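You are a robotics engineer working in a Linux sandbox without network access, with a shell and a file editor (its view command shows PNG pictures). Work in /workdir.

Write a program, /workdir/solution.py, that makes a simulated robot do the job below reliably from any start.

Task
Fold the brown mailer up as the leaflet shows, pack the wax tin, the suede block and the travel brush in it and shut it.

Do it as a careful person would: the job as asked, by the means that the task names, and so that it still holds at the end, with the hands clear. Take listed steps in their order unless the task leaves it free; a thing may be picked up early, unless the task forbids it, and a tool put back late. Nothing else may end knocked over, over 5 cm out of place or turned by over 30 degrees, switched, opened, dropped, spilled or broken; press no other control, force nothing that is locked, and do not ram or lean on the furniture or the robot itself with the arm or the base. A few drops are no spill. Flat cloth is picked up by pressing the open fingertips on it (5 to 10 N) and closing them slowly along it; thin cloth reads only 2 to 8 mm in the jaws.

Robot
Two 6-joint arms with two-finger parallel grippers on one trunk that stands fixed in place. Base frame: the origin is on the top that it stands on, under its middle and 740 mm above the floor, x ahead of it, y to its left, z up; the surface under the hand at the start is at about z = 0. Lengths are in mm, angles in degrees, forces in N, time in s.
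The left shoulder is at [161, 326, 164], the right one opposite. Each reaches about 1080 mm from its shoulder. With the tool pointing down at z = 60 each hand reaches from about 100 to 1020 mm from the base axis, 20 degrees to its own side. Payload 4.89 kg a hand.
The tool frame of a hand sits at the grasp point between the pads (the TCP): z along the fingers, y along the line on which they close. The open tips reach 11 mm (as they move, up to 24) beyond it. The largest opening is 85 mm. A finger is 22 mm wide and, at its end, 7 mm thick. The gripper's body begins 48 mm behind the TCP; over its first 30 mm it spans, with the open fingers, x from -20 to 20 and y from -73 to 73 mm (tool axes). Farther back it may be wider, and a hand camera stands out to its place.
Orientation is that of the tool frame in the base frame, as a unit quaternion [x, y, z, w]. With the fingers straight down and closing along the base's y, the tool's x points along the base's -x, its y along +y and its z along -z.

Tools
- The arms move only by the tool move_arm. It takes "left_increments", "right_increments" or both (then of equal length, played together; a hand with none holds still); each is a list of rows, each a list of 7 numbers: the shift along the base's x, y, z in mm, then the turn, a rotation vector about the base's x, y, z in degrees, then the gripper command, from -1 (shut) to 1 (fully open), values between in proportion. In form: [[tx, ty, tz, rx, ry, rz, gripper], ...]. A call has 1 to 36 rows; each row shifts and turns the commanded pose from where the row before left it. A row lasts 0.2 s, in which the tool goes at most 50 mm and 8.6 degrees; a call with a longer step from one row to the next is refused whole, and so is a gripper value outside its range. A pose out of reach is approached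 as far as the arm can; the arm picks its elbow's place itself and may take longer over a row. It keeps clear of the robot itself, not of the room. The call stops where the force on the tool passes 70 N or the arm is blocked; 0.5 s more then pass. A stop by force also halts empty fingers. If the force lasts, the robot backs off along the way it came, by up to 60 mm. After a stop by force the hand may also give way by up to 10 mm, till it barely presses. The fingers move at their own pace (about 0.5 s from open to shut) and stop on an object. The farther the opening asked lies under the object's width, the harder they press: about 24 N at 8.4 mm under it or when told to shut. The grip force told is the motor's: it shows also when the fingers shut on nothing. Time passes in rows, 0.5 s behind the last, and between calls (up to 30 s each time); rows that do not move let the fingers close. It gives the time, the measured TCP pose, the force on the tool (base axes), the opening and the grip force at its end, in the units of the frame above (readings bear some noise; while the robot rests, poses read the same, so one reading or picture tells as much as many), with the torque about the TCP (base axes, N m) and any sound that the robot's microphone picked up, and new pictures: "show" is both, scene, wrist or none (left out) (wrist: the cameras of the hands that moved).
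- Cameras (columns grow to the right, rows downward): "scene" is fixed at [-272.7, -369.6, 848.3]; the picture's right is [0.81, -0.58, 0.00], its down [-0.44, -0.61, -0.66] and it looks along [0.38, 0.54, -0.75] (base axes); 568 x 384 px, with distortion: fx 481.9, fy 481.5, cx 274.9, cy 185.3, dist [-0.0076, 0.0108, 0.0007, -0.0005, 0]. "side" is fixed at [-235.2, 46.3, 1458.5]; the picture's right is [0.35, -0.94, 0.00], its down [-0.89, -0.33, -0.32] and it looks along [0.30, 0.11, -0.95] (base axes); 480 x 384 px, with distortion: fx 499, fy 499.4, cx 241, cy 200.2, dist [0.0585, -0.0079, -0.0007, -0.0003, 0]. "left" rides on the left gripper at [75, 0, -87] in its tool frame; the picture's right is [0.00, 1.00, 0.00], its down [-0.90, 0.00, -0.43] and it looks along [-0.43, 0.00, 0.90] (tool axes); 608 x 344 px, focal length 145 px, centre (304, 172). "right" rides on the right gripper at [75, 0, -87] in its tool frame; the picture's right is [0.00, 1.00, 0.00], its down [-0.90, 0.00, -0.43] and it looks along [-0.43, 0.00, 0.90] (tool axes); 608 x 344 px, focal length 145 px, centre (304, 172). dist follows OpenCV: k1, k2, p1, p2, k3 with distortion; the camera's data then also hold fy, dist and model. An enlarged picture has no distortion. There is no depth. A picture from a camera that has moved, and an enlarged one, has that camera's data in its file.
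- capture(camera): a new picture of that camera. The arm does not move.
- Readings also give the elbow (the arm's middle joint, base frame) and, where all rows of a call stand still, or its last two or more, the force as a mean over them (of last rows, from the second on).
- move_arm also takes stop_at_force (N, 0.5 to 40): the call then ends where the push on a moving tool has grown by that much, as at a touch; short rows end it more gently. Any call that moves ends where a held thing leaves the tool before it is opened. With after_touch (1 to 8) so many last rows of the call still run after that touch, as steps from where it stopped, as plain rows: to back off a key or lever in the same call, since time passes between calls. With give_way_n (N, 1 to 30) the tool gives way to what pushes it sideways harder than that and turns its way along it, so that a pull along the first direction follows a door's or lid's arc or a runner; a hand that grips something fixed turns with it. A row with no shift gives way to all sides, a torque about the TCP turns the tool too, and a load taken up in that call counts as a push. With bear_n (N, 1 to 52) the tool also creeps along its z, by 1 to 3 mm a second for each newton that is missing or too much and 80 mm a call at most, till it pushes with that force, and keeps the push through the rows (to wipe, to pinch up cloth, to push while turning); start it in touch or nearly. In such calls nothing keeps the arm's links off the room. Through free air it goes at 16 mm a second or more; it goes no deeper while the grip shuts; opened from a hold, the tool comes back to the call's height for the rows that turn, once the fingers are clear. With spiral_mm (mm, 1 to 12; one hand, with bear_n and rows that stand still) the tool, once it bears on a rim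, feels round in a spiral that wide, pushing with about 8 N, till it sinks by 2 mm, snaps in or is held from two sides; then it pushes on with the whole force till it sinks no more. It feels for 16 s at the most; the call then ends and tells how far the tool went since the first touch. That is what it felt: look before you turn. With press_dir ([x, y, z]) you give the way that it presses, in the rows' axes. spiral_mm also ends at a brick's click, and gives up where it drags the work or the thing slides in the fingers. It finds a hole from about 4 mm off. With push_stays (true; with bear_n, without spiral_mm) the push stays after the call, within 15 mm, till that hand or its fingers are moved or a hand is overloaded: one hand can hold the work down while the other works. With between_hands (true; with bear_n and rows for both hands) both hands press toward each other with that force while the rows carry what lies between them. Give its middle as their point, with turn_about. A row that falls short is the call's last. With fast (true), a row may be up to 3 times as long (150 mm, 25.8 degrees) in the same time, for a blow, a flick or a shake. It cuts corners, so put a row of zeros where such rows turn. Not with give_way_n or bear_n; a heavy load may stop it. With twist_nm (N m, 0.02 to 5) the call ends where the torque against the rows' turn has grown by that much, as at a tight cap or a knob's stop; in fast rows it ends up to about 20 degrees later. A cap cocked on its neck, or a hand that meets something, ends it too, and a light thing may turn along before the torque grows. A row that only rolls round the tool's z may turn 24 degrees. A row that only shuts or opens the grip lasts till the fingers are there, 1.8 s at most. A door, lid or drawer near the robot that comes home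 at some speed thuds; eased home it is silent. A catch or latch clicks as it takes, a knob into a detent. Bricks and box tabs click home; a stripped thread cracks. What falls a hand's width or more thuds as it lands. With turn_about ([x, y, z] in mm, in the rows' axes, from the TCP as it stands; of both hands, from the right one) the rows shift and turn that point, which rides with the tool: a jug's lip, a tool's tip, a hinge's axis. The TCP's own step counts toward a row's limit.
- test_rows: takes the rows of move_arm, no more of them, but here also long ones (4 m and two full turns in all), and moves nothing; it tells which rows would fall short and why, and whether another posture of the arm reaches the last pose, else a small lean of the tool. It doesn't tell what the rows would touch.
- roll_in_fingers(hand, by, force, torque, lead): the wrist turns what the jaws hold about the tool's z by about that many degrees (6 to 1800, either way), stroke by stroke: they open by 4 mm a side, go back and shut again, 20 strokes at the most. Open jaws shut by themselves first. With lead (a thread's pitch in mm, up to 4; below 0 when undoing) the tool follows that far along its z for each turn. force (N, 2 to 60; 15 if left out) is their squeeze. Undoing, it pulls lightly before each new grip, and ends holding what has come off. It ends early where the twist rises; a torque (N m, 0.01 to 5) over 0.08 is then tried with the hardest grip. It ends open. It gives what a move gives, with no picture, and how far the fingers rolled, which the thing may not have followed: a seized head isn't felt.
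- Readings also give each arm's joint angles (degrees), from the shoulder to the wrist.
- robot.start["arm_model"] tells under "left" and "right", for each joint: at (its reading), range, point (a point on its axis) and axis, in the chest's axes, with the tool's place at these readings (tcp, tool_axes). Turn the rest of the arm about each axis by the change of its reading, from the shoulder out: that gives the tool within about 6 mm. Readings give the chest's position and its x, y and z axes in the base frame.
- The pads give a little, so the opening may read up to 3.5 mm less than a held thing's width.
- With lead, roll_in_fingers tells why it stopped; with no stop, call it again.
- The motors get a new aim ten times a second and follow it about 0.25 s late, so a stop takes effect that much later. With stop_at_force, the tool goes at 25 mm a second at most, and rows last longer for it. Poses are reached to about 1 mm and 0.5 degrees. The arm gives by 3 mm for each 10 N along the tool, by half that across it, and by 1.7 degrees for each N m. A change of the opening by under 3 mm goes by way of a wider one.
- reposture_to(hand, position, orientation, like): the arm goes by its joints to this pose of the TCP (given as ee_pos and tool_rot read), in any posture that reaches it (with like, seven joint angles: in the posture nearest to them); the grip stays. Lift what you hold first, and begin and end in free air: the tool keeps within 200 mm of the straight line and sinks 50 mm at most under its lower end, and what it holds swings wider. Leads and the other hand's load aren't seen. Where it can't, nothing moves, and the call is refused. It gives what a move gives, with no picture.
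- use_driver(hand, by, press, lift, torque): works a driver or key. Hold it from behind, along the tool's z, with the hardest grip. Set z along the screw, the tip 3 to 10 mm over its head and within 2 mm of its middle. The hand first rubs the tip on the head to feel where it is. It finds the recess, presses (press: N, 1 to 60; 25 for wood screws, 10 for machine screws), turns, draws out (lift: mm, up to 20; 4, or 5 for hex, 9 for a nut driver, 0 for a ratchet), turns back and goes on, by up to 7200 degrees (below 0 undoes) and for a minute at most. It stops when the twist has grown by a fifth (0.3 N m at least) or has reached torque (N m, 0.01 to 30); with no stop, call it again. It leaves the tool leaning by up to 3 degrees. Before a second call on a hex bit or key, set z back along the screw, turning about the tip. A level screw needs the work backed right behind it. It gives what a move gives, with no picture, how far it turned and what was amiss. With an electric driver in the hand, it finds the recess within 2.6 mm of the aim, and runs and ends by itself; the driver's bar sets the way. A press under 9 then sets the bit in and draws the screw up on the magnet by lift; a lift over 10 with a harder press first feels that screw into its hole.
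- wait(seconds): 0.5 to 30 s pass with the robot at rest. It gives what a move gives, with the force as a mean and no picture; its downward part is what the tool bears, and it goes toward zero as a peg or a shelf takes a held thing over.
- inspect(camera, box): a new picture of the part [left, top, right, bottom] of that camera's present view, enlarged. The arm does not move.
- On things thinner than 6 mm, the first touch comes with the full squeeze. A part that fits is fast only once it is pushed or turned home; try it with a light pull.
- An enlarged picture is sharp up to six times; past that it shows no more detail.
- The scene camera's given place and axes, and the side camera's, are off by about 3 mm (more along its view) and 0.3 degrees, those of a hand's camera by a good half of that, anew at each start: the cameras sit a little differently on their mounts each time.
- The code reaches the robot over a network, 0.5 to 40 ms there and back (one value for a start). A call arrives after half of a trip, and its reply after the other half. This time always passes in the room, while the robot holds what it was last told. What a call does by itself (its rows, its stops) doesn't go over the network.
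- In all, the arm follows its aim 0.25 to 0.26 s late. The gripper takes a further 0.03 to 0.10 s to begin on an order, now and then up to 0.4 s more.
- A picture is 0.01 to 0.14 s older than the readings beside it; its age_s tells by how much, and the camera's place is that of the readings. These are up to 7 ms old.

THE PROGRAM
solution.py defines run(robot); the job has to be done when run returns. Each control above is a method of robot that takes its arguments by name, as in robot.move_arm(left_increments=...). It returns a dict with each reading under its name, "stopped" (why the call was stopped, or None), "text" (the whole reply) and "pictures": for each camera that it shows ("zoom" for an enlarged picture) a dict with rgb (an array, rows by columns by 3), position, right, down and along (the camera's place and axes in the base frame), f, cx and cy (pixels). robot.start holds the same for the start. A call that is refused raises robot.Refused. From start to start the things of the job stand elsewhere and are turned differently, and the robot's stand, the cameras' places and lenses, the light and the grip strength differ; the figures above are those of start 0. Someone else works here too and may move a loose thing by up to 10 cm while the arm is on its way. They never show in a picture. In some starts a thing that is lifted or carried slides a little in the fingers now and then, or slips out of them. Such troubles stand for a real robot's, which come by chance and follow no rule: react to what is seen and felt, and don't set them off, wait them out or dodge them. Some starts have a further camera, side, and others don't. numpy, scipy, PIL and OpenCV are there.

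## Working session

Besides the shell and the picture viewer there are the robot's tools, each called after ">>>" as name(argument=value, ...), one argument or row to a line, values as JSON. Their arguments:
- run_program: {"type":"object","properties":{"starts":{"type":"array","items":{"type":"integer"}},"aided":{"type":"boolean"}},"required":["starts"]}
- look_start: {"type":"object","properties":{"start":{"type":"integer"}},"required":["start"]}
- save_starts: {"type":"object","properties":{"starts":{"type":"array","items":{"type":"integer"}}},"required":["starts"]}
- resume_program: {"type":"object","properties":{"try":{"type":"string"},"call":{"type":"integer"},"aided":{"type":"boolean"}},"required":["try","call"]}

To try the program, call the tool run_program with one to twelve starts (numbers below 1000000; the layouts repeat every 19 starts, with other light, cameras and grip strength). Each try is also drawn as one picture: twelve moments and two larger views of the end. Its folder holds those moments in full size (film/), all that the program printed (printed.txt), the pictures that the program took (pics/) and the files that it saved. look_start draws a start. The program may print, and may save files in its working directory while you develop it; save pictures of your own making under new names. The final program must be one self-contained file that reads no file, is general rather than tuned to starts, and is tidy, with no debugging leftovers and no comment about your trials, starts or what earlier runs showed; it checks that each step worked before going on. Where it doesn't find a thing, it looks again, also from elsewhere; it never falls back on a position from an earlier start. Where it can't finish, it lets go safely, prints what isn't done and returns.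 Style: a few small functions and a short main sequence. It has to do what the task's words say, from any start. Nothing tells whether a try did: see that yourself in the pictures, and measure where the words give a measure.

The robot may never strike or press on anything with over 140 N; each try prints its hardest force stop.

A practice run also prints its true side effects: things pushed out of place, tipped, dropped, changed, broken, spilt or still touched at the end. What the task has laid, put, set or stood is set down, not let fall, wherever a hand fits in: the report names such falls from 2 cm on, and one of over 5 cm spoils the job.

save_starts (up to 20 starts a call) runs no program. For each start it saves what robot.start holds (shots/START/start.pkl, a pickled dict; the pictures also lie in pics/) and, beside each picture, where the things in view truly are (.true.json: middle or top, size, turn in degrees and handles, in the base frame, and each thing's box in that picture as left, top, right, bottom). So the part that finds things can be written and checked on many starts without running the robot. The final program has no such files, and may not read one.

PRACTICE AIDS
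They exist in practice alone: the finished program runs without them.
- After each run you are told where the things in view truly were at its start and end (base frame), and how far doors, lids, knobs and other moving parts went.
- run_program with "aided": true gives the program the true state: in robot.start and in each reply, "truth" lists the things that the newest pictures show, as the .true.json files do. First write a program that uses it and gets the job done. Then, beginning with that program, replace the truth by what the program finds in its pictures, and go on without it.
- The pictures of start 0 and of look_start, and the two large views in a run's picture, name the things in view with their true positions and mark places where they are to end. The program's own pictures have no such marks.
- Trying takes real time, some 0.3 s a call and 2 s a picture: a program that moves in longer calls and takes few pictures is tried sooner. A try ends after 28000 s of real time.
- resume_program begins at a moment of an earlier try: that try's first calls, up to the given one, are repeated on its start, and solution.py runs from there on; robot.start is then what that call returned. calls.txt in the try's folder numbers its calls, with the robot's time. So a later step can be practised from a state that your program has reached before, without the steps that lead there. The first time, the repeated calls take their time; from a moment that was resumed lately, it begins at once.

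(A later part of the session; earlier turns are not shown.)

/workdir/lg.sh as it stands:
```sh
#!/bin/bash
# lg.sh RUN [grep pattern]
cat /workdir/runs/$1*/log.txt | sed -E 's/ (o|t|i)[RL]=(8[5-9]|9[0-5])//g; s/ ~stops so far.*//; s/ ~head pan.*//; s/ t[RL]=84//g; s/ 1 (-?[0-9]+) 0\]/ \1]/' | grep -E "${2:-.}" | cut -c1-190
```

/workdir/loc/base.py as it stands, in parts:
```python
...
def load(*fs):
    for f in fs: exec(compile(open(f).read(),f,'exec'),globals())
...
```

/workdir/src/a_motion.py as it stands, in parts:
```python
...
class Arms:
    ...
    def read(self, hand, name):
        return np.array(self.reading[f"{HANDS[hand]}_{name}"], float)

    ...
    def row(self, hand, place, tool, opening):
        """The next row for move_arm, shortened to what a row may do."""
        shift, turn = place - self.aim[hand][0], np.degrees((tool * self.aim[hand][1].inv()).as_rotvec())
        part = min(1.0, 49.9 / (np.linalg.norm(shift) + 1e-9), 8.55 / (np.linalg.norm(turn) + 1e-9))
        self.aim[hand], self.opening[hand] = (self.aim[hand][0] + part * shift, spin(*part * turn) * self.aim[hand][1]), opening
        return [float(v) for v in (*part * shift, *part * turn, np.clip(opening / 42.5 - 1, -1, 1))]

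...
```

>>> run_program(
  starts=[25,36,37,26],
  aided=true,
)

```text
start 25: the program ran to its end; ended at 522 s after 470 calls; force stops 0; side effects: care box flap is still touched; picture: runs/032_start25/film.png
truly, at the start (base frame, mm): brown mailer middle [163.0, -5.0, 1.0], turned -83.0 degrees; wax tin middle [376.0, -193.0, 9.0], turned -117.0 degrees; brown mailer inside top [167.0, -5.0, 2.0], turned -83.0 degrees; suede block middle [61.0, 273.0, 8.0], turned -143.0 degrees; travel brush middle [38.0, -258.0, 11.0], turned -72.0 degrees; brown mailer tuck flap middle [395.0, 24.0, 1.0], turned to -0.0 degrees (shut 90.0, open 0.0); brown mailer left lid wing middle [308.0, 114.0, 1.0], turned to 0.0 degrees (shut 90.0, open 0.0); brown mailer lid middle [320.0, 14.0, 1.0], turned to -0.0 degrees (shut 90.0, open 0.0); brown mailer right lid wing middle [333.0, -85.0, 1.0], turned to 0.0 degrees (shut 90.0, open 0.0); brown mailer left back ear middle [228.0, 108.0, 1.0], turned to 0.0 degrees (shut 90.0, open 0.0); brown mailer back wall middle [242.0, 4.0, 1.0], turned to -0.0 degrees (shut 90.0, open 0.0); brown mailer right back ear middle [254.0, -99.0, 1.0], turned to 0.0 degrees (shut 90.0, open 0.0); brown mailer right inner wall middle [186.0, -187.0, 1.0], turned to -0.0 degrees (shut 90.0, open 0.0)
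truly, at the end (base frame, mm): brown mailer middle [123.0, -5.0, 1.0], turned -85.0 degrees; wax tin middle [110.0, -30.0, 11.0], turned -122.0 degrees; brown mailer inside top [127.0, -4.0, 2.0], turned -85.0 degrees; suede block middle [150.0, -20.0, 10.0], turned -86.0 degrees; travel brush middle [121.0, 24.0, 13.0], turned 6.0 degrees; brown mailer lid middle [164.0, -1.0, 110.0], turned to 4.9 degrees (shut 90.0, open 0.0); brown mailer front wall middle [73.0, -9.0, 32.0], turned to 86.4 degrees (shut 90.0, open 0.0); brown mailer tuck flap middle [138.0, -3.0, 176.0], turned to 39.8 degrees (shut 90.0, open 0.0); brown mailer right lid wing middle [170.0, -101.0, 110.0], turned to 6.2 degrees (shut 90.0, open 0.0); brown mailer left inner wall middle [114.0, 91.0, 63.0], turned to 70.1 degrees (shut 90.0, open 0.0); brown mailer back wall middle [170.0, 0.0, 32.0], turned to 92.0 degrees (shut 90.0, open 0.0); brown mailer left front ear middle [86.0, 75.0, 32.0], turned to 91.2 degrees (shut 90.0, open 0.0); brown mailer right front ear middle [102.0, -93.0, 32.0], turned to 82.8 degrees (shut 90.0, open 0.0); brown mailer left lid wing middle [154.0, 99.0, 110.0], turned to 1.2 degrees (shut 90.0, open 0.0); brown mailer left back ear middle [142.0, 81.0, 30.0], turned to 91.0 degrees (shut 90.0, open 0.0); brown mailer right back ear middle [157.0, -86.0, 30.0], turned to 86.6 degrees (shut 90.0, open 0.0)
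truly, parts that move: brown mailer tuck flap turns from 90 (shut) to 0 (open) degrees: -0 at the start, -0 to 100.4 on the way, 39.8 at the end; brown mailer left lid wing turns from 90 (shut) to 0 (open) degrees: 0 at the start, 0 to 2.3 on the way, 1.2 at the end; brown mailer lid turns from 90 (shut) to 0 (open) degrees: -0 at the start, -75 to 53.6 on the way, 4.9 at the end; brown mailer right lid wing turns from 90 (shut) to 0 (open) degrees: 0 at the start, 0 to 15.4 on the way, 6.2 at the end; brown mailer left back ear turns from 90 (shut) to 0 (open) degrees: 0 at the start, -21 to 165.4 on the way, 91 at the end; brown mailer back wall turns from 90 (shut) to 0 (open) degrees: -0 at the start, -0.1 to 149.2 on the way, 92 at the end; brown mailer right back ear turns from 90 (shut) to 0 (open) degrees: 0 at the start, -21 to 163.6 on the way, 86.6 at the end; brown mailer right inner wall turns from 90 (shut) to 0 (open) degrees: -0 at the start, -0 to 6.9 on the way, 3.5 at the end

start 36: the program ran to its end; ended at 283 s after 263 calls; force stops 1, the hardest at 70 N; side effects: care wax is still touched; picture: runs/032_start36/film.png
truly, at the start (base frame, mm): brown mailer middle [170.0, -51.0, 1.0], turned -98.0 degrees; wax tin middle [170.0, -331.0, 9.0], turned -122.0 degrees; brown mailer inside top [174.0, -51.0, 2.0], turned -98.0 degrees; suede block middle [19.0, 195.0, 8.0], turned 42.0 degrees; travel brush middle [317.0, -308.0, 11.0], turned 89.0 degrees; brown mailer tuck flap middle [401.0, -85.0, 1.0], turned to -0.0 degrees (shut 90.0, open 0.0); brown mailer lid middle [326.0, -74.0, 1.0], turned to -0.0 degrees (shut 90.0, open 0.0); brown mailer left lid wing middle [342.0, 25.0, 1.0], turned to 0.0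 degrees (shut 90.0, open 0.0); brown mailer back wall middle [249.0, -63.0, 1.0], turned to -0.0 degrees (shut 90.0, open 0.0); brown mailer right lid wing middle [312.0, -173.0, 1.0], turned to 0.0 degrees (shut 90.0, open 0.0); brown mailer left back ear middle [262.0, 41.0, 1.0], turned to 0.0 degrees (shut 90.0, open 0.0); brown mailer right back ear middle [232.0, -166.0, 1.0], turned to 0.0 degrees (shut 90.0, open 0.0); brown mailer left outer wall middle [187.0, 65.0, 1.0], turned to -0.0 degrees (shut 90.0, open 0.0); brown mailer left wall top middle [192.0, 98.0, 1.0], turned to -0.0 degrees (shut 90.0, open 0.0); brown mailer right outer wall middle [153.0, -167.0, 1.0], turned to -0.0 degrees (shut 90.0, open 0.0); brown mailer left inner wall middle [197.0, 130.0, 1.0], turned to -0.0 degrees (shut 90.0, open 0.0)
truly, at the end (base frame, mm): brown mailer middle [249.0, -10.0, 1.0], turned -88.0 degrees; wax tin middle [258.0, -199.0, 9.0], turned 150.0 degrees; brown mailer inside top [253.0, -9.0, 2.0], turned -88.0 degrees; suede block middle [19.0, 195.0, 8.0], turned 42.0 degrees; travel brush middle [317.0, -308.0, 11.0], turned 89.0 degrees; brown mailer right outer wall middle [253.0, -96.0, 32.0], turned to 89.5 degrees (shut 90.0, open 0.0); brown mailer right inner wall middle [253.0, -90.0, 33.0], turned to 94.3 degrees (shut 90.0, open 0.0); brown mailer right front ear middle [225.0, -94.0, 31.0], turned to 89.4 degrees (shut 90.0, open 0.0); brown mailer right back ear middle [284.0, -92.0, 33.0], turned to 89.5 degrees (shut 90.0, open 0.0); brown mailer right wall top middle [253.0, -93.0, 63.0], turned to 85.0 degrees (shut 90.0, open 0.0); brown mailer right lid wing middle [344.0, -106.0, 97.0], turned to 0.4 degrees (shut 90.0,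 open 0.0); brown mailer front wall middle [200.0, -12.0, 32.0], turned to 88.5 degrees (shut 90.0, open 0.0); brown mailer back wall middle [302.0, -7.0, 32.0], turned to 82.4 degrees (shut 90.0, open 0.0); brown mailer lid middle [339.0, -6.0, 96.0], turned to -37.1 degrees (shut 90.0, open 0.0); brown mailer left lid wing middle [335.0, 95.0, 97.0], turned to 0.2 degrees (shut 90.0, open 0.0); brown mailer tuck flap middle [372.0, -4.0, 158.0], turned to 45.2 degrees (shut 90.0, open 0.0)
truly, parts that move: brown mailer tuck flap turns from 90 (shut) to 0 (open) degrees: -0 at the start, -0 to 104.3 on the way, 45.2 at the end; brown mailer lid turns from 90 (shut) to 0 (open) degrees: -0 at the start, -73.9 to 3.9 on the way, -37.1 at the end; brown mailer left lid wing turns from 90 (shut) to 0 (open) degrees: 0 at the start, 0 to 0.3 on the way, 0.2 at the end; brown mailer back wall turns from 90 (shut) to 0 (open) degrees: -0 at the start, -0.1 to 147.1 on the way, 82.4 at the end; brown mailer right lid wing turns from 90 (shut) to 0 (open) degrees: 0 at the start, 0 to 0.5 on the way, 0.4 at the end; brown mailer left back ear turns from 90 (shut) to 0 (open) degrees: 0 at the start, -15.7 to 164.3 on the way, 89.4 at the end; brown mailer right back ear turns from 90 (shut) to 0 (open) degrees: 0 at the start, -15.7 to 163.2 on the way, 89.5 at the end; brown mailer left outer wall turns from 90 (shut) to 0 (open) degrees: -0 at the start, -0 to 90.4 on the way, 89.5 at the end

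start 37: the program ran to its end; ended at 527 s after 461 calls; force stops 0; side effects: none; picture: runs/032_start37/film.png
truly, at the start (base frame, mm): brown mailer middle [163.0, 87.0, 1.0], turned -98.0 degrees; wax tin middle [214.0, -307.0, 9.0], turned 135.0 degrees; brown mailer inside top [167.0, 87.0, 2.0], turned -98.0 degrees; suede block middle [220.0, 367.0, 8.0], turned -56.0 degrees; travel brush middle [356.0, -197.0, 11.0], turned -60.0 degrees; mailer leaflet middle [459.0, 447.0, 133.0], turned -94.0 degrees; brown mailer right lid wing middle [306.0, -34.0, 1.0], turned to 0.0 degrees (shut 90.0, open 0.0); brown mailer tuck flap middle [394.0, 55.0, 1.0], turned to -0.0 degrees (shut 90.0, open 0.0); brown mailer lid middle [320.0, 65.0, 1.0], turned to -0.0 degrees (shut 90.0, open 0.0); brown mailer left lid wing middle [334.0, 165.0, 1.0], turned to 0.0 degrees (shut 90.0, open 0.0); brown mailer right back ear middle [226.0, -27.0, 1.0], turned to 0.0 degrees (shut 90.0, open 0.0)
truly, at the end (base frame, mm): brown mailer lid middle [253.0, -5.0, 64.0], turned to 89.0 degrees (shut 90.0, open 0.0); brown mailer tuck flap middle [205.0, -3.0, 38.0], turned to 90.3 degrees (shut 90.0, open 0.0); brown mailer front wall middle [202.0, -3.0, 32.0], turned to 88.5 degrees (shut 90.0, open 0.0); brown mailer left wall top middle [254.0, 79.0, 63.0], turned to 85.0 degrees (shut 90.0, open 0.0); brown mailer right wall top middle [248.0, -88.0, 63.0], turned to 83.5 degrees (shut 90.0, open 0.0); brown mailer back wall middle [300.0, -7.0, 32.0], turned to 89.4 degrees (shut 90.0, open 0.0); brown mailer right lid wing middle [249.0, -82.0, 41.0], turned to 91.7 degrees (shut 90.0, open 0.0); brown mailer left inner wall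 middle [254.0, 76.0, 33.0], turned to 94.3 degrees (shut 90.0, open 0.0); brown mailer left outer wall middle [254.0, 81.0, 32.0], turned to 89.6 degrees (shut 90.0, open 0.0); brown mailer right inner wall middle [248.0, -86.0, 33.0], turned to 95.8 degrees (shut 90.0, open 0.0); brown mailer right outer wall middle [248.0, -91.0, 32.0], turned to 89.6 degrees (shut 90.0, open 0.0)
truly, parts that move: brown mailer right lid wing turns from 90 (shut) to 0 (open) degrees: 0 at the start, 0 to 172 on the way, 91.7 at the end; brown mailer tuck flap turns from 90 (shut) to 0 (open) degrees: -0 at the start, -0 to 117.4 on the way, 90.3 at the end; brown mailer lid turns from 90 (shut) to 0 (open) degrees: -0 at the start, -74.4 to 89 on the way, 89 at the end; brown mailer left lid wing turns from 90 (shut) to 0 (open) degrees: 0 at the start, -1.4 to 172 on the way, 91.9 at the end; brown mailer right back ear turns from 90 (shut) to 0 (open) degrees: 0 at the start, -18.6 to 161 on the way, 89.4 at the end; brown mailer back wall turns from 90 (shut) to 0 (open) degrees: -0 at the start, -0.1 to 148.2 on the way, 89.4 at the end; brown mailer left back ear turns from 90 (shut) to 0 (open) degrees: 0 at the start, -18.6 to 160.4 on the way, 89.4 at the end; brown mailer right outer wall turns from 90 (shut) to 0 (open) degrees: -0 at the start, -0 to 90.4 on the way, 89.6 at the end

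start 26: the program ran to its end; ended at 521 s after 461 calls; force stops 0; side effects: none; picture: runs/032_start26/film.png
truly, at the start (base frame, mm): brown mailer middle [145.0, 49.0, 1.0], turned -99.0 degrees; wax tin middle [158.0, -215.0, 9.0], turned 175.0 degrees; brown mailer inside top [149.0, 48.0, 2.0], turned -99.0 degrees; suede block middle [83.0, 279.0, 8.0], turned 0.0 degrees; travel brush middle [4.0, -167.0, 11.0], turned 9.0 degrees; mailer leaflet middle [500.0, 378.0, 133.0], turned -103.0 degrees; brown mailer left lid wing middle [318.0, 123.0, 1.0], turned to 0.0 degrees (shut 90.0, open 0.0); brown mailer tuck flap middle [375.0, 12.0, 1.0], turned to -0.0 degrees (shut 90.0, open 0.0); brown mailer left back ear middle [239.0, 140.0, 1.0], turned to 0.0 degrees (shut 90.0, open 0.0); brown mailer lid middle [301.0, 24.0, 1.0], turned to -0.0 degrees (shut 90.0, open 0.0); brown mailer left inner wall middle [174.0, 230.0, 1.0], turned to -0.0 degrees (shut 90.0, open 0.0); brown mailer left wall top middle [169.0, 197.0, 1.0], turned to -0.0 degrees (shut 90.0, open 0.0); brown mailer right lid wing middle [286.0, -75.0, 1.0], turned to 0.0 degrees (shut 90.0, open 0.0); brown mailer left outer wall middle [164.0, 165.0, 1.0], turned to -0.0 degrees (shut 90.0, open 0.0); brown mailer back wall middle [224.0, 36.0, 1.0], turned to -0.0 degrees (shut 90.0, open 0.0)
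truly, at the end (base frame, mm): brown mailer lid middle [252.0, -12.0, 63.0], turned to 89.7 degrees (shut 90.0, open 0.0); brown mailer tuck flap middle [205.0, -9.0, 35.0], turned to 89.8 degrees (shut 90.0, open 0.0); brown mailer front wall middle [203.0, -9.0, 32.0], turned to 89.3 degrees (shut 90.0, open 0.0); brown mailer left wall top middle [257.0, 71.0, 63.0], turned to 84.8 degrees (shut 90.0, open 0.0); brown mailer right wall top middle [245.0, -96.0, 63.0], turned to 82.8 degrees (shut 90.0, open 0.0); brown mailer back wall middle [300.0, -16.0, 32.0], turned to 90.0 degrees (shut 90.0, open 0.0); brown mailer right lid wing middle [247.0, -89.0, 40.0], turned to 90.9 degrees (shut 90.0, open 0.0); brown mailer right inner wall middle [246.0, -93.0, 33.0], turned to 96.5 degrees (shut 90.0, open 0.0); brown mailer left inner wall middle [257.0, 68.0, 33.0], turned to 94.5 degrees (shut 90.0, open 0.0); brown mailer right outer wall middle [245.0, -98.0, 32.0], turned to 89.6 degrees (shut 90.0, open 0.0); brown mailer left outer wall middle [257.0, 74.0, 32.0], turned to 89.6 degrees (shut 90.0, open 0.0)
truly, parts that move: brown mailer left lid wing turns from 90 (shut) to 0 (open) degrees: 0 at the start, 0 to 172 on the way, 92.8 at the end; brown mailer tuck flap turns from 90 (shut) to 0 (open) degrees: -0 at the start, -0 to 118.2 on the way, 89.8 at the end; brown mailer left back ear turns from 90 (shut) to 0 (open) degrees: 0 at the start, -18.4 to 159.7 on the way, 89.4 at the end; brown mailer lid turns from 90 (shut) to 0 (open) degrees: -0 at the start, -77 to 89.7 on the way, 89.7 at the end; brown mailer left inner wall turns from 90 (shut) to 0 (open) degrees: -0 at the start, -0 to 125.8 on the way, 94.5 at the end; brown mailer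 left wall top turns from 90 (shut) to 0 (open) degrees: -0 at the start, -0 to 88.1 on the way, 84.8 at the end; brown mailer right lid wing turns from 90 (shut) to 0 (open) degrees: 0 at the start, 0 to 172 on the way, 90.9 at the end; brown mailer left outer wall turns from 90 (shut) to 0 (open) degrees: -0 at the start, -0.1 to 90.4 on the way, 89.6 at the end
```

```bash
cd /workdir; ./lg.sh 032_start25 | sed -n '28,44p' | cut -c1-170; echo; ./lg.sh 032_start36 | tail -6 | cut -c1-200; ./lg.sh 032 'down|STOP' | cut -c1-110; ./lg.sh 032_start26 | tail -23 | cut -c1-140
```

```text
ear t=140.8 [241 -14 -88] beL=165 back=69 front=77 feL=-11 |r31
free t=145.2 [241 -14 -88] front=77 back=69 feL=-11 |r31
pre t=145.2 [241 -14 -88] front=77 back=69 feL=-11 |r31
ear t=151.0 [243 -14 -89] feL=170 front=78 back=69 |r31
free t=155.0 [243 -14 -89] front=77 back=69 |r32
hold t=160.9 [243 -14 -89] front=77 back=69 lid=-42 |l26 |r31
ears t=162.0 [243 -14 -89] front=77 back=69 lid=-42 |l25
front t=167.9 [243 -14 -89] front=88 back=69 lid=-42 |l24
back t=176.8 [243 -14 -89] tuck=50 front=88 back=92 lid=-31 |l25 |r F[1.1 2.1 2.7] e[-1.3 -2.8 -2.3]
back t=180.1 [243 -14 -89] front=88 back=84 lid=-37 |l25
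pre t=182.7 [243 -14 -89] front=88 lid=-37 back=83 tuck=43
catch t=190.8  |l32 |r F[ 5.8  3.2 -1.2] e[3.7 2.7 2.2]
lift t=192.5  |l32 |r F[ 4.5 -0.8  0.4] e[3.1 1.8 2.6]
up t=194.4 [243 -14 2 -89 0] iR=3 front=88 back=83 lid=-37 |l32
hold t=201.8 [242 -13 -89] back=83 front=88 iR=3 lid=-38 |l25
roll t=208.8 [242 -13 -89] back=82 front=88 |l26 o3.7
down t=210.9  |l26 |r F[-0.1 -1.2  2.9] e[1.4 0.  2.6] o3.7

stage 17 -32 52 True
STOP stopped in row 6 (right hand): the force on the tool changed by as much as was asked; the 
wax tin [ 258. -199.  150.] 35
STOP stopped in row 6 (right hand): the force on the tool passed its limit at 70 N (the reading
FAILED stopped in row 6 (right hand): the force on the tool passed its limit at 70 N (the readings are from after the stop); the commanded pose is now the measured one
end t=282.8 [249 -10 -88] front=88 back=82 lid=-37 tuck=45 |r21 o51.9 STOP stopped in row 6 (right hand): the force on the tool passed its limit at 70 N (the readings are from after the stop
down t=210.9  |l26 |r F[-0.1 -1.2  2.9] e[1.4 0.  2.6] o3.7
down t=211.6  |l26 |r F[ 1.  -3.8 12.3] e[1.4 0.2 5.2] o3.7
down t=212.3  |l26 |r23 o3.7
down t=213.1  |l25 |r28 o3.7
down t=213.8  |l26 |r35 o3.7
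down t=214.5  |l26 |r44 o3.7
down t=248.1  |l19 o6.7 |r26
down t=248.8  |l30 o6.7 |r28
down t=249.5  |l35 o6.7 |r27
down t=250.2  |l40 o6.7 |r27
down t=250.9  |l47 o6.7 |r27
down t=251.6  |l57 o6.7 |r27
STOP stopped in row 6 (right hand): the force on the tool changed by as much as was asked; the 
STOP stopped in row 6 (right hand): the force on the tool changed by as much as was asked; the 
STOP stopped in row 6 (left hand): the force on the tool changed by as much as was asked; the c
STOP stopped in row 6 (right hand): the force on the tool changed by as much as was asked; the 
STOP stopped in row 6 (right hand): the force on the tool changed by as much as was asked; the 
down t=211.6  |l26 |r26 o6.8
down t=212.3  |l26 |r36 o6.8 ~heard: click
down t=245.6  |l26 o6.9 |r24
down t=246.3  |l33 o6.9 |r23 ~heard: click
STOP stopped in row 6 (right hand): the force on the tool changed by as much as was asked; the 
STOP stopped in row 6 (right hand): the force on the tool changed by as much as was asked; the 
STOP stopped in row 6 (right hand): the force on the tool changed by as much as was asked; the 
STOP stopped in row 3 (right hand): the force on the tool changed by as much as was asked; the 
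STOP stopped in row 27 (right hand): the held thing left the tool; the commanded pose is now th
down t=209.4  |l25 |r26 o6.3
down t=210.1  |l24 |r33 o6.3
down t=210.8  |l24 |r40 o6.3
down t=211.5  |l24 |r47 o6.3 ~heard: click
down t=244.5  |l28 o6.7 |r26
down t=245.2  |l34 o6.7 |r25 ~heard: click
STOP stopped in row 6 (right hand): the force on the tool changed by as much as was asked; the 
STOP stopped in row 6 (right hand): the force on the tool passed its limit at 70 N (the reading
end t=282.8 [249 -10 -88] front=88 back=82 lid=-37 tuck=45 |r21 o51.9 STOP stopped in row 6 (right hand): the 
down t=216.5  |l29 |r19 o7.0
down t=217.2  |l30 |r30 o7.0 ~heard: click
down t=250.7  |l29 o7.4 |r25 ~heard: click
STOP stopped in row 6 (right hand): the force on the tool changed by as much as was asked; the 
STOP stopped in row 6 (right hand): the force on the tool changed by as much as was asked; the 
STOP stopped in row 4 (left hand): the force on the tool changed by as much as was asked; the c
STOP stopped in row 6 (right hand): the force on the tool changed by as much as was asked; the 
STOP stopped in row 4 (right hand): the force on the tool changed by as much as was asked; the 
let go t=431.1 [245 -10 -90] tuck=39 lid=11 wR=91 tR=83 wL=93 iR=96 back=86 front=89 o30.6
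lid t=434.7 [248 -10 -90] tuck=55 front=89 lid=74 wR=91 wL=93 tR=83 iR=96 |l F[ 0.5 -1.5  1.7] e[ 1.6 -3.5 -1.8] o30.6
free t=437.2 [249 -10 -89] wR=91 tR=83 tuck=45 iR=96 wL=93 lid=37 front=89 back=88 o30.6
l t=437.2 [249 -10 -89] wR=91 tR=83 tuck=45 iR=96 wL=93 lid=37 front=89 back=88 o30.6
b t=443.0 [249 -10 -89] back=88 lid=37 wR=91 wL=93 tR=83 iR=96 tuck=45
before t=444.4 [249 -10 -89] back=88 lid=37 tuck=45 wR=91 wL=93 tR=83 iR=96
hook t=446.4 [250 -10 -89] tuck=49 back=88 lid=36 wR=91 wL=93 front=89 tR=83 iR=96
hook t=451.3 [251 -9 -90] back=88 tuck=106 lid=34 front=89 wR=91 wL=93 tR=83 iR=96 |r F[-0.8  1.5  1. ] e[-0.2  0.7  2.9]
free t=453.5 [251 -10 -90] back=88 lid=37 tuck=59 wR=91 wL=93 tR=83 iR=96 front=89
h t=453.5 [251 -10 -90] back=88 lid=37 tuck=59 wR=91 wL=93 tR=83 iR=96 front=89
over t=454.9 [251 -10 -90] back=88 tuck=59 lid=37 wR=91 wL=93 tR=83 iR=96 front=89
face t=457.3 [251 -10 -90] tuck=82 back=88 lid=51 front=89 wR=91 wL=93 tR=83 iR=96
face t=458.3 [251 -10 -90] tuck=118 back=88 lid=53 front=89 wL=93 wR=91 tR=83 iR=96 |l F[ 1.9 -1.9  1.1] e[-0.3 -1.1 -0.1] |r F[-0.1  1.9 -0
face t=460.2 [252 -10 -90] tuck=102 back=88 front=89 lid=68 wR=91 wL=93 tR=83 iR=96 |l F[-0.  -2.8  2.4] e[ 0.7 -1.1 -0.3] |r F[-0.6  3.3 -0
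face t=463.8 tuck=102 lid=68 front=89 wR=91 tR=83 back=88 iR=96
off t=465.6 lid=68 tuck=102 wR=91 tR=83 back=88 iR=96 front=89
shut t=476.3 lid=90 tR=83 wR=91 back=90 iR=96 tuck=90 front=89
free t=478.0 lid=90 tuck=90 front=89 tR=83 back=90 wR=91 iR=96
p t=478.0 lid=90 tuck=90 front=89 tR=83 back=90 wR=91 iR=96
front t=486.9 tuck=90 front=89 back=90 lid=90 wR=91 tR=83 iR=96
free t=488.5 back=90 lid=90 wR=91 tR=83 iR=96 tuck=90 front=89
done t=490.2 lid=90 tuck=90 front=89 tR=83 back=90 wR=91 iR=96
end t=490.2 lid=90 tuck=90 front=89 tR=83 back=90 wR=91 iR=96
```

```bash
cd /workdir; grep -hE "^(roll|free t=2[0-9][0-9]|TRAY)" runs/032_start25/log.txt runs/029_start18/log.txt runs/032_start37/log.txt runs/032_start26/log.txt | sed -E 's/ (lid|tuck|wR|wL)=[-0-9]+//g' | cut -c1-170;  ./lg.sh 029_start18 'down' | head -8| cut -c1-100; cat runs/029*/log.txt runs/032*/log.txt | grep -E "^(catch|lift|up t=[0-9]{2,3}\..*(i[RL]|front|tuck)=)" | sed -E 's/\[[-0-9 ]+\]//; s/ (lid|wR|wL|be.|fe.|back|o.|t[RL])=[-0-9]+//g; s/ t=[0-9.]+//; s/ e\[[^]]*\]//g; s/ +/ /g; s/ (front=8[89]|tuck=[34][0-9])//g' | tr '\n' ' ' | sed 's/catch/\ncatch/g' | cut -c1-170 | awk 'NR%1==0' | head -50
```

```text
roll t=208.8 [242 -13 1 -89 0] back=82 front=88 |l26 o3.7
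free t=216.6 [243 -13 1 -89 0] front=88 back=81 |l26 o20.2
roll t=246.0 [244 -13 1 -90 0] iL=126 oL=90 tL=54 front=88 back=81 |l F[-1.7 -5.8 10.4] e[ 0.4 -2.4  4.9] o6.3 |r27
free t=253.8 [244 -13 1 -90 0] tL=77 front=88 back=82 iL=102 oL=90 o19.8 |r27
TRAY t=257.3 [244 -14 1 -90 0] tL=77 iL=102 oL=90 o19.8
roll t=209.6 [252 -18 1 -85 0] iR=125 oR=90 tR=54 front=90 back=81 |l25 |r F[ 0.8 -3.9  3.8] e[-0.4  2.4  4.2] o6.3
free t=216.2 [252 -17 1 -85 0] tR=76 front=90 back=81 |l24 o20.5
roll t=245.4 [253 -17 1 -85 0] iL=125 oL=90 tL=54 oR=90 tR=75 front=90 back=82 |l F[ 1.8 -2.3  5.9] e[ 0.3 -0.3  1.2] o6.6 |r24
free t=252.0 [253 -17 1 -85 0] oR=90 tL=86 tR=75 front=90 back=82 iL=93 oL=90 o20.1 |r22
TRAY t=255.5 [253 -18 1 -85 0] tR=75 tL=86 oL=90 oR=90 iL=93 front=90 o20.1
roll t=213.8 [244 -7 1 -89 0] iR=126 oR=90 tR=54 front=89 back=82 |l27 |r F[-0.1 -5.8  6. ] e[-0.8 -0.5  3.8] o6.4
free t=219.2 [244 -6 1 -89 0] tR=86 front=89 back=82 iR=94 oR=90 |l29 o19.9
roll t=248.5 [245 -6 1 -89 0] iL=126 oL=90 tL=54 iR=94 oR=90 tR=86 front=89 |l F[-1.7 -5.6  6.1] e[ 0.3 -3.8  2.1] o6.4 |r26
free t=252.6 [245 -6 1 -89 0] iR=94 oR=90 tL=87 tR=86 front=89 back=82 iL=92 oL=90 o20.4 |r25
TRAY t=256.2 [244 -8 1 -89 0] tL=87 tR=86 oL=90 iL=92 oR=90 iR=94 o20.4
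roll t=209.6 [244 -8 1 -89 0] iR=125 oR=90 tR=54 front=90 back=82 |l26 |r F[-1.7 -3.1  4.9] e[-0.3 -3.1  2.1] o6.3
free t=214.2 [245 -8 1 -89 0] tR=85 front=90 back=82 iR=94 oR=90 |l27 o19.9
roll t=243.0 [247 -8 1 -90 0] iL=126 oL=90 tL=53 iR=94 oR=90 tR=85 front=89 |l F[-4.  -2.3  5.9] e[ 0.4 -1.6  2.5] o6.9 |r22
free t=248.2 [247 -8 1 -90 0] iR=94 oR=90 tL=87 tR=85 front=89 back=82 iL=93 oL=90 o20.3 |r23
TRAY t=251.8 [247 -9 1 -90 0] tR=85 tL=86 oR=90 iR=94 oL=90 iL=93 o20.3
down t=211.9  |l25 |r22 o6.6
down t=212.6  |l25 |r29 o6.6
down t=213.3  |l24 |r33 o6.6
down t=214.1  |l24 |r39 o6.6
down t=247.7  |l31 o6.6 |r23
down t=248.4  |l42 o6.6 |r22
down t=249.1  |l49 o6.6 |r22
down t=249.8  |l58 o6.6 |r22 ~heard: click

catch |l30 |r F[-0.7 9.9 2. ] lift |l30 |r F[-3.1 9.7 0. ] up tuck=59 |l30 |r F[1.1 6.3 7. ] 
catch |l38 |r F[-3.2 -5. -0.6] lift |l36 |r F[ 0.3 -5. -0.3] up front=61 |l38 |r F[ 0.4 -2.2 2. ] 
catch |l F[-9.4 -3.9 30.6] |r F[17.5 9.6 0.5] lift |l F[-9.3 -5. 29.7] 
catch |l F[-10.2 -4.9 31.2] |r F[19.9 8.8 1.1] lift |l F[-10.1 -3.8 31.6] |r F[11.4 3.5 3.1] up iR=48 |l F[-9.7 -4. 30.6] 
catch |l F[-9.9 5.2 0.9] |r27 lift |l F[-12.1 5.3 2.8] |r28 up iL=57 |l F[-3.5 -0.5 4.2] |r28 up tuck=101 iL=95 iR=95 o70.6 
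catch |l28 |r F[ 1. 11.7 5.7] lift |l28 |r F[-2.1 9.3 0.7] up tuck=59 |l28 |r F[0.2 6.7 6.7] 
catch |l29 |r F[1.2 9.4 7.2] lift |l29 |r F[1.5 8.9 0.5] up tuck=56 |l29 |r F[0.5 8. 9.8] 
catch |l37 |r F[-3.6 -7.3 1.3] lift |l36 |r F[ 2.3 -8.7 0.2] up front=60 |l36 |r F[-1.4 -3. 0.3] 
catch |l30 |r F[14.8 4.1 0.5] lift |l30 |r F[10.6 -0.5 1.5] up iR=52 front=90 |l30 |r F[2.2 0.8 4. ] 
catch |l F[-10.5 5.2 3.5] |r32 lift |l F[-9.6 1.2 1.5] |r31 up iL=52 front=90 |l F[-1.1 0.9 1.2] |r32 up tuck=66 iL=92 iR=72 o70.7 
catch |l30 |r F[ 1.6 16.5 0.5] ~head pan, tilt: [-2.8, 64.4] lift |l32 |r F[ 0.5 15.5 2.1] ~head pan, tilt: [-2.8, 64.4] up tuck=60 |l32 |r F[2.2 5.3 5.7] ~head pan, tilt
catch |l40 |r F[-1.3 -6.1 0.9] ~head pan, tilt: [-2.8, 64.4] lift |l38 |r F[ 1.2 -4.2 -0.6] ~head pan, tilt: [-2.8, 64.4] up front=59 |l37 ~head pan, tilt: [-2.8, 64.4] 
catch |l29 |r F[17.4 8.3 1.6] ~head pan, tilt: [-2.8, 64.4] lift |l30 |r F[15. 5.7 2.5] ~head pan, tilt: [-2.8, 64.4] up iR=52 |l29 ~head pan, tilt: [-2.8, 64.4] 
catch |r29 ~head pan, tilt: [-2.8, 64.4] lift |r30 ~head pan, tilt: [-2.8, 64.4] 
catch |l F[-9.8 5.8 5.2] |r29 ~head pan, tilt: [-2.8, 64.4] lift |l F[-10.5 4.8 1.3] |r29 ~head pan, tilt: [-2.8, 64.4] up iL=56 iR=93 |l F[-4.4 -1.2 6.5] |r29 ~head pan,
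catch |l28 |r F[1.9 7.5 9.1] lift |l27 |r F[-2. 8.6 -0.7] up tuck=56 |l26 |r F[2.4 5.8 4.5] 
catch |l37 |r F[-2.3 -6.7 0.7] lift |l37 |r F[ 0.1 -6.2 -0.4] up front=60 |l37 |r F[-0.9 -2.2 -1. ] 
catch |l32 |r F[ 5.8 3.2 -1.2] lift |l32 |r F[ 4.5 -0.8 0.4] up iR=3 |l32 
catch |l F[-9.5 4.6 0.6] |r30 lift |l F[-11.2 3.1 2.5] |r30 up iL=51 |l F[-2. -0.2 2.3] |r29 
catch |l31 |r F[-1.8 10. 10.2] lift |l31 |r F[ 2.5 11. 0.5] up tuck=58 |l31 |r F[0.6 6.7 8. ] 
catch |l36 |r F[-1.9 -5.2 1.1] lift |l34 |r F[-1.7 -5.7 -0.3] up front=58 |l35 |r F[ 0.5 -2.5 0. ] 
catch |l29 |r F[18. 7.1 0. ] lift |l30 |r F[14. 6.5 2.4] up iR=52 front=90 |l30 |r F[2.1 0.3 0.6] 
catch |l F[-15.2 7.4 1.3] |r32 lift |l F[-13.3 4.2 2.4] |r32 up iL=57 front=90 |l F[-3.1 -0.8 5.9] |r32 
catch |l28 |r F[-0.7 12.7 4.7] lift |l30 |r F[ 1.1 13.6 1.8] up tuck=59 |l29 |r F[ 2.3 7. 10.9] 
catch |l36 |r F[-2.2 -4.8 0.6] lift |l35 |r F[ 1.7 -6.4 0.5] up front=60 |l35 |r F[ 0.5 -3. 1. ] 
catch |l28 |r F[15.5 5.8 0.4] lift |l27 |r F[11.9 5.2 2.1] up iR=51 |l27 |r F[ 1.3 -0.3 1.3] 
catch |l F[-18.2 8.7 0.6] |r32 lift |l F[-13.8 4.3 3. ] |r F[ 9. -6.3 33.1] up iL=50 iR=94 |r32 
catch |l32 |r F[-2.3 10.8 3. ] lift |l31 |r F[-1.9 7.5 -0.8] up tuck=58 |l32 |r F[0.6 4.9 5.7] 
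catch |l34 |r F[-2. -5.1 0.6] lift |l36 |r F[-1.7 -5.6 -1. ] up front=59 |l38 |r F[-0.2 -2.7 1.3] 
catch |l29 |r F[12.4 6.5 -0.5] lift |l30 |r F[10.6 4.6 2.6] up iR=54 |l30 |r F[3.6 1.2 4.2] 
catch |l F[-18.1 8.3 2.1] |r31 lift |l F[-13.2 1.4 2.7] |r34 up iL=50 |r32 
```

```bash
cd /workdir; sed -n '/^TRAY/,/^PACKED/p' runs/032_start37/log.txt | cut -c1-120 | grep -v "changed by"; cat runs/032_start37/printed.txt | cut -c1-300 | tail; ls runs/032_start37 | tr '\n' ' '
```

```text
TRAY t=256.2 [244 -8 1 -89 0] tL=87 tR=86 oL=90 iL=92 oR=90 iR=94 o20.4
wax tin [ 214. -307.  135.] -41
stage 29 -32 52 True
wax tin [ 259. -200.   31.] 34
True
[ 20.8 -11.4  11. ] -29.0
suede block [220. 367. -56.] -26
stage 25 -32 27 True
suede block [262. 202.  31.] -2
True
[16.5 28.7 10. ] -89.0
travel brush [ 358. -200.  -61.] 5
stage 34 -20 28 True
travel brush [ 260. -202.  -30.] 34
True
[-35.   -1.4  13. ] 0.0
PACKED t=390.1 [243 -5 1 -89 0] tL=87 tR=86 iL=92 oL=90 oR=90 iR=94 lid=-39
calls.txt film film.png k01_dragged.pk k02_press.pk k03_back.pk k04_hold.pk k05_pre.pk k06_pre.pk k07_hold.pk k08_pre.pk k09_pre.pk k10_hold.pk k11_ears.pk k12_pre.pk k13_hold.pk k14_pre.pk k15_hold.pk k16_TRAY.pk k17_item.pk k18_item.pk k19_item.pk k20_PACKED.pk k21_s.pk k22_WINGS.pk k23_l.pk k24_b.pk k25_h.pk k26_in.pk k27_p.pk k28_done.pk log.txt pics printed.txt solution.py 
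```

View /workdir/runs/032_start37/film.png

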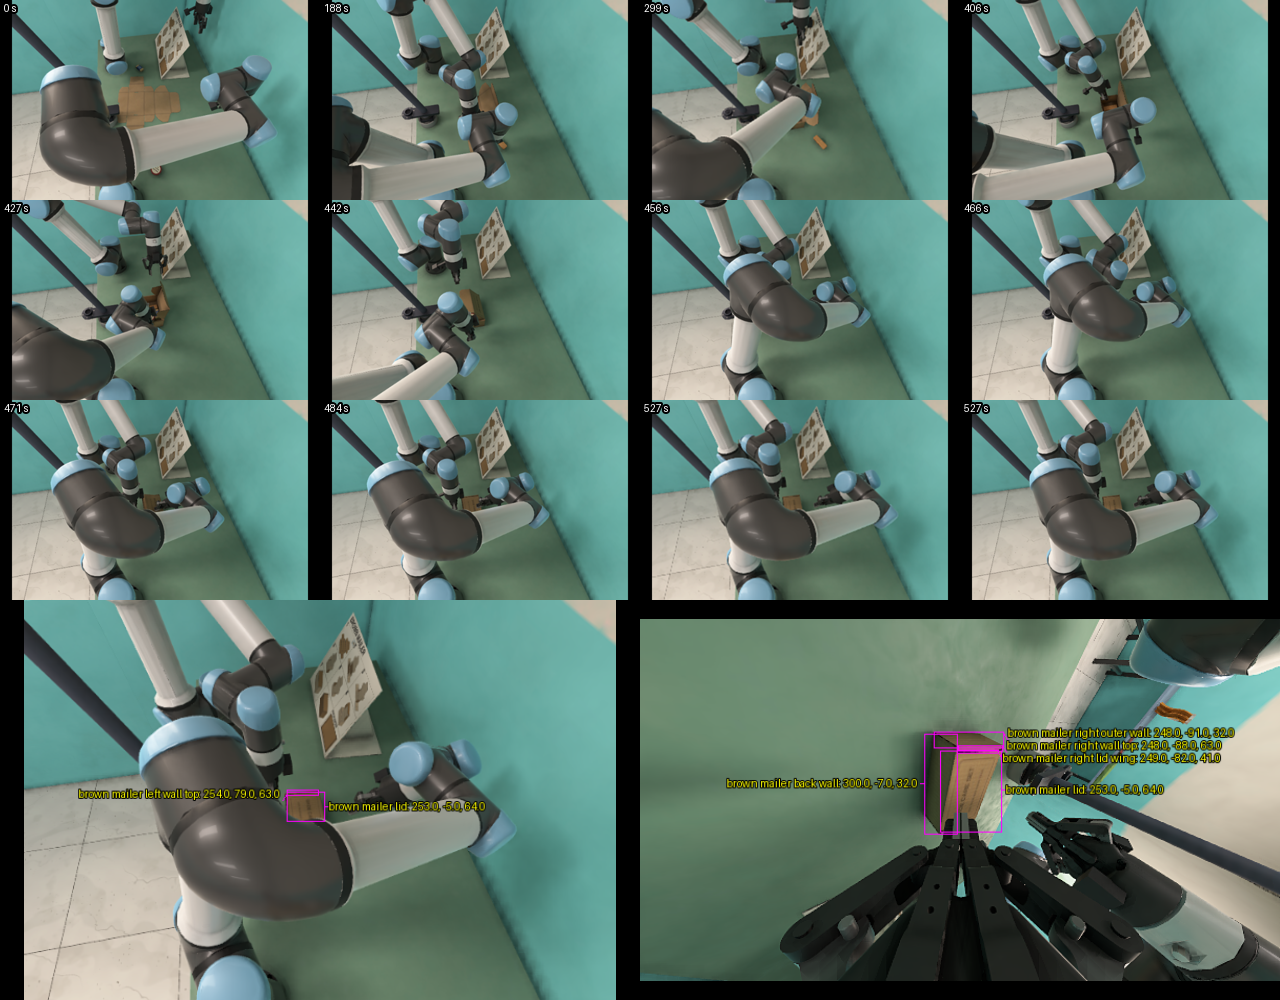

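```bash
cd /workdir; mkdir -p vis; cat > vis/sheet.py <<'E'
import pickle,glob,sys,cv2,numpy as np
run=sys.argv[1]; ks=[int(x) for x in sys.argv[2].split(',')]; ims=[]
for k in ks:
    f=glob.glob(f'/workdir/runs/{run}/k{k:02d}_*.pk')[0]; d=pickle.load(open(f,'rb'))
    for c in('left','right'):
        im=cv2.resize(d['pics'][c]['rgb'][...,::-1],(400,226),interpolation=cv2.INTER_AREA); cv2.putText(im,f'{k} {d["tag"]} {c[0]}',(3,14),0,.5,(0,255,255),1); ims.append(im)
while len(ims)%4: ims.append(ims[0]*0)
cv2.imwrite('/workdir/v.png',np.vstack([np.hstack(ims[i:i+4]) for i in range(0,len(ims),4)]))
E
python3 vis/sheet.py 032_start26 1,3,4,6,8,11,12,13,16,22
```

```text
(no output)
```

View /workdir/v.png

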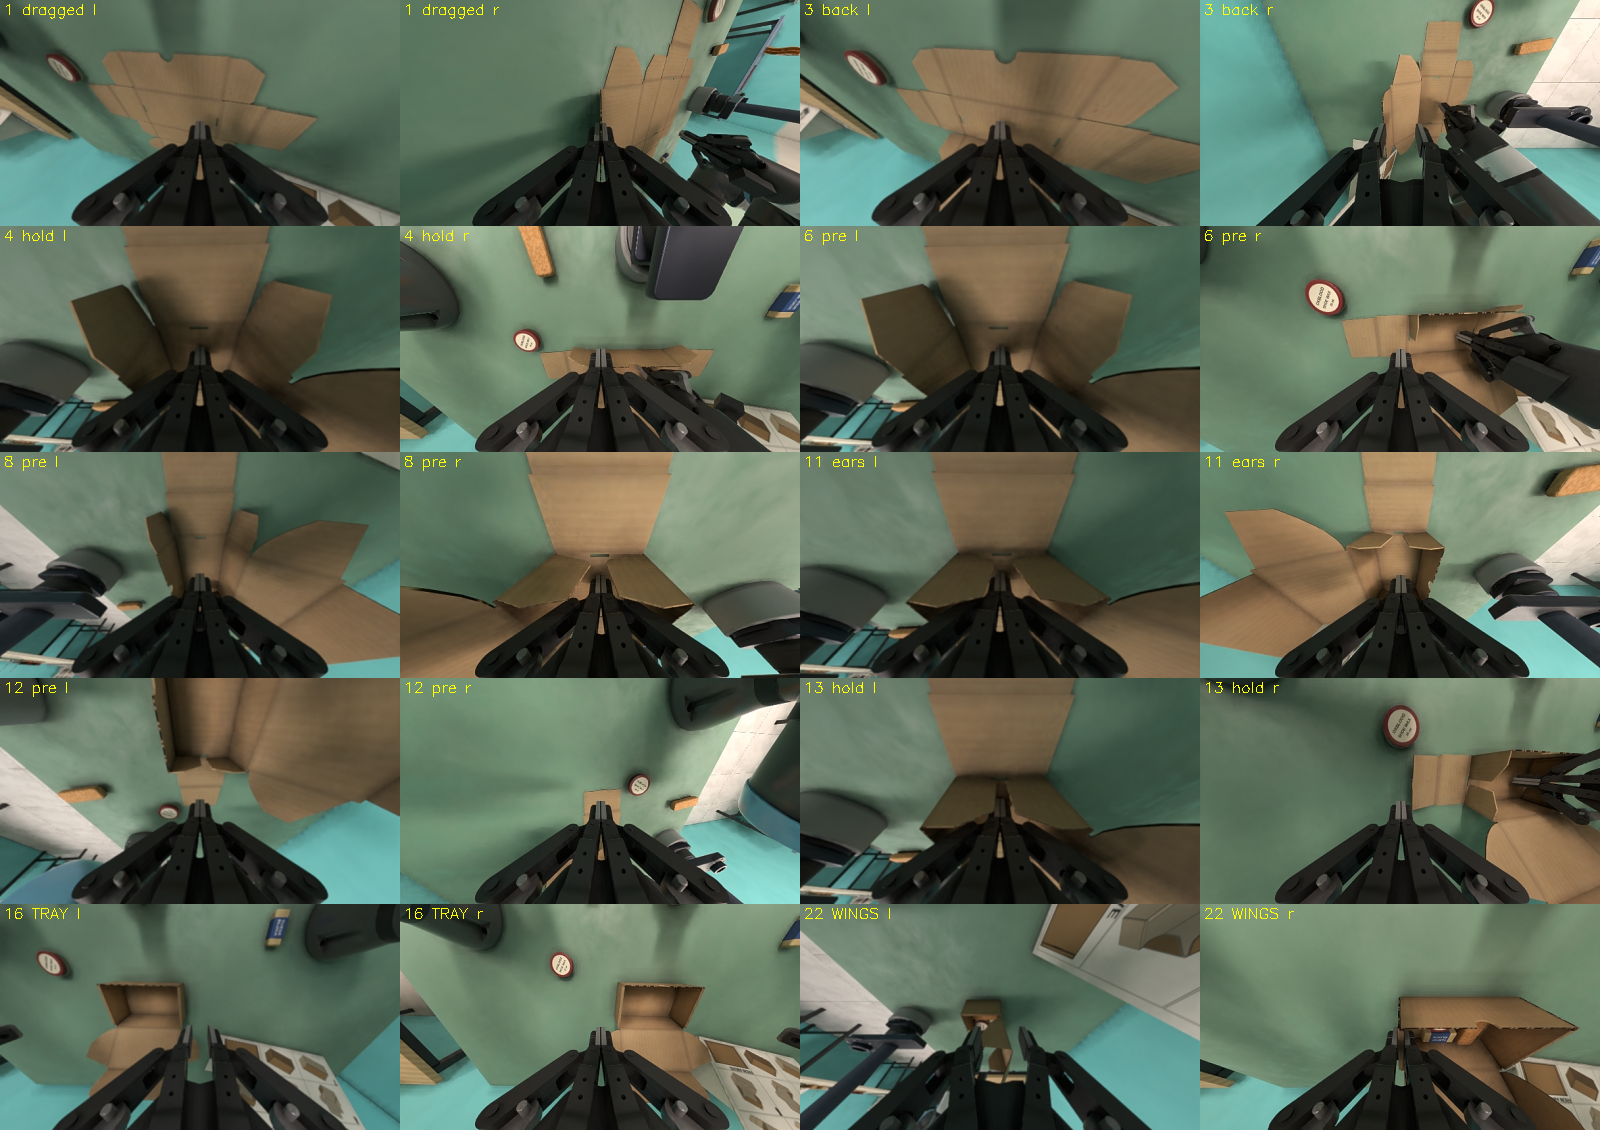

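```bash
cd /workdir; cat > vis/common.py <<'E'
import pickle,glob,sys,cv2,json,time,numpy as np
np.set_printoptions(precision=1,suppress=True,linewidth=200)
for f in sorted(glob.glob('/workdir/src/[a-x]_*.py')): exec(compile(open(f).read(),f,'exec'),globals())
LAY=json.load(open('/workdir/loc/layouts.json'))
def kp(run,k): return pickle.load(open(glob.glob(f'/workdir/runs/{run}/k{k:02d}_*.pk')[0],'rb'))
def proj(p,X):
    d=(np.asarray(X,float)-p['position'])@np.array([p['right'],p['down'],p['along']]).T
    return d[...,:2]/d[...,2:]*p['f']+[p['cx'],p['cy']]
def say(*a,**k): pass
log=look=say
E
cat > vis/c1.py <<'E'
from common import *
rows=[]
for s in(19,20,27,30,31,32,33,35):
    d=kp(f'031_start{s}',1); L=LAY[str(s%19)]; row=[]; o=f'{s} '
    for n,z in(('tin',17),('block',16),('brush',22)):
        c='right' if L[n][1]<0 else 'left'; p=d['pics'][c]; u,v=proj(p,[*L[n][:2],z])
        row.append(cv2.resize(cv2.getRectSubPix(p['rgb'],(48,48),(float(u),float(v))),(144,144),interpolation=cv2.INTER_CUBIC))
    rows.append(np.vstack(row))
    for c in('left','right'):
        p=d['pics'][c]
        for n,X in(('card',[*L['box'][:2],1]),('table',[200,-300 if c=='right' else 420,0])):
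            u,v=proj(p,X); o+=f' {n}{cv2.getRectSubPix(p["rgb"],(5,5),(float(u),float(v))).reshape(-1,3).mean(0).round().astype(int)}'
    print(o)
cv2.imwrite('/workdir/v.png',np.hstack(rows)[...,::-1])
E
cd vis; python3 c1.py; python3 -c "
from common import *
d=kp('032_start26',1); print({k:v for k,v in d['pics']['left'].items() if k!='rgb'}); print(d['truth']['brown mailer']); print(d['truth']['brown mailer tuck flap'])"
```

```text
19  card[169 142 101] table[72 97 77] card[171 138  98] table[ 87 107  85]
20  card[154 120  80] table[72 91 69] card[131 101  71] table[61 75 59]
27  card[139 115  83] table[50 71 58] card[157 124  86] table[79 73 54]
30  card[179 143  98] table[126 148 116] card[148 117  80] table[121  97  69]
31  card[124 104  74] table[63 85 70] card[117  97  69] table[61 80 65]
32  card[134 106  73] table[62 79 61] card[143 114  81] table[74 90 74]
33  card[148 116  82] table[105 118  95] card[160 126  93] table[ 93  96 109]
35  card[146 122  86] table[120 149 121] card[144 118  80] table[108 133 103]
{'position': array([107.9,  75.6, 135.5]), 'right': array([-0. ,  1. , -0.3]), 'down': array([0.8, 0.2, 0.6]), 'along': array([ 0.6, -0.2, -0.7]), 'f': 145.4, 'cx': 304.0, 'cy': 172.0, 'age_s': 0.107}
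{'name': 'brown mailer', 'centre': [241.0, -8.0, 2.0], 'size': [171.0, 97.0, 2.0], 'yaw': -90.0, 'tilt': 0, 'foot_top_z': [0.0, 3.0]}
{'name': 'brown mailer tuck flap', 'centre': [461.0, -10.0, 25.0], 'handles': [[472.0, -10.0, 42.0]], 'moves': 'turns', 'axis': [-0.01, -1.0, -0.01], 'pivot': [446.0, -9.0, 1.0], 'now': 57.9, 'shut_open': [90.0, 0.0]}
```

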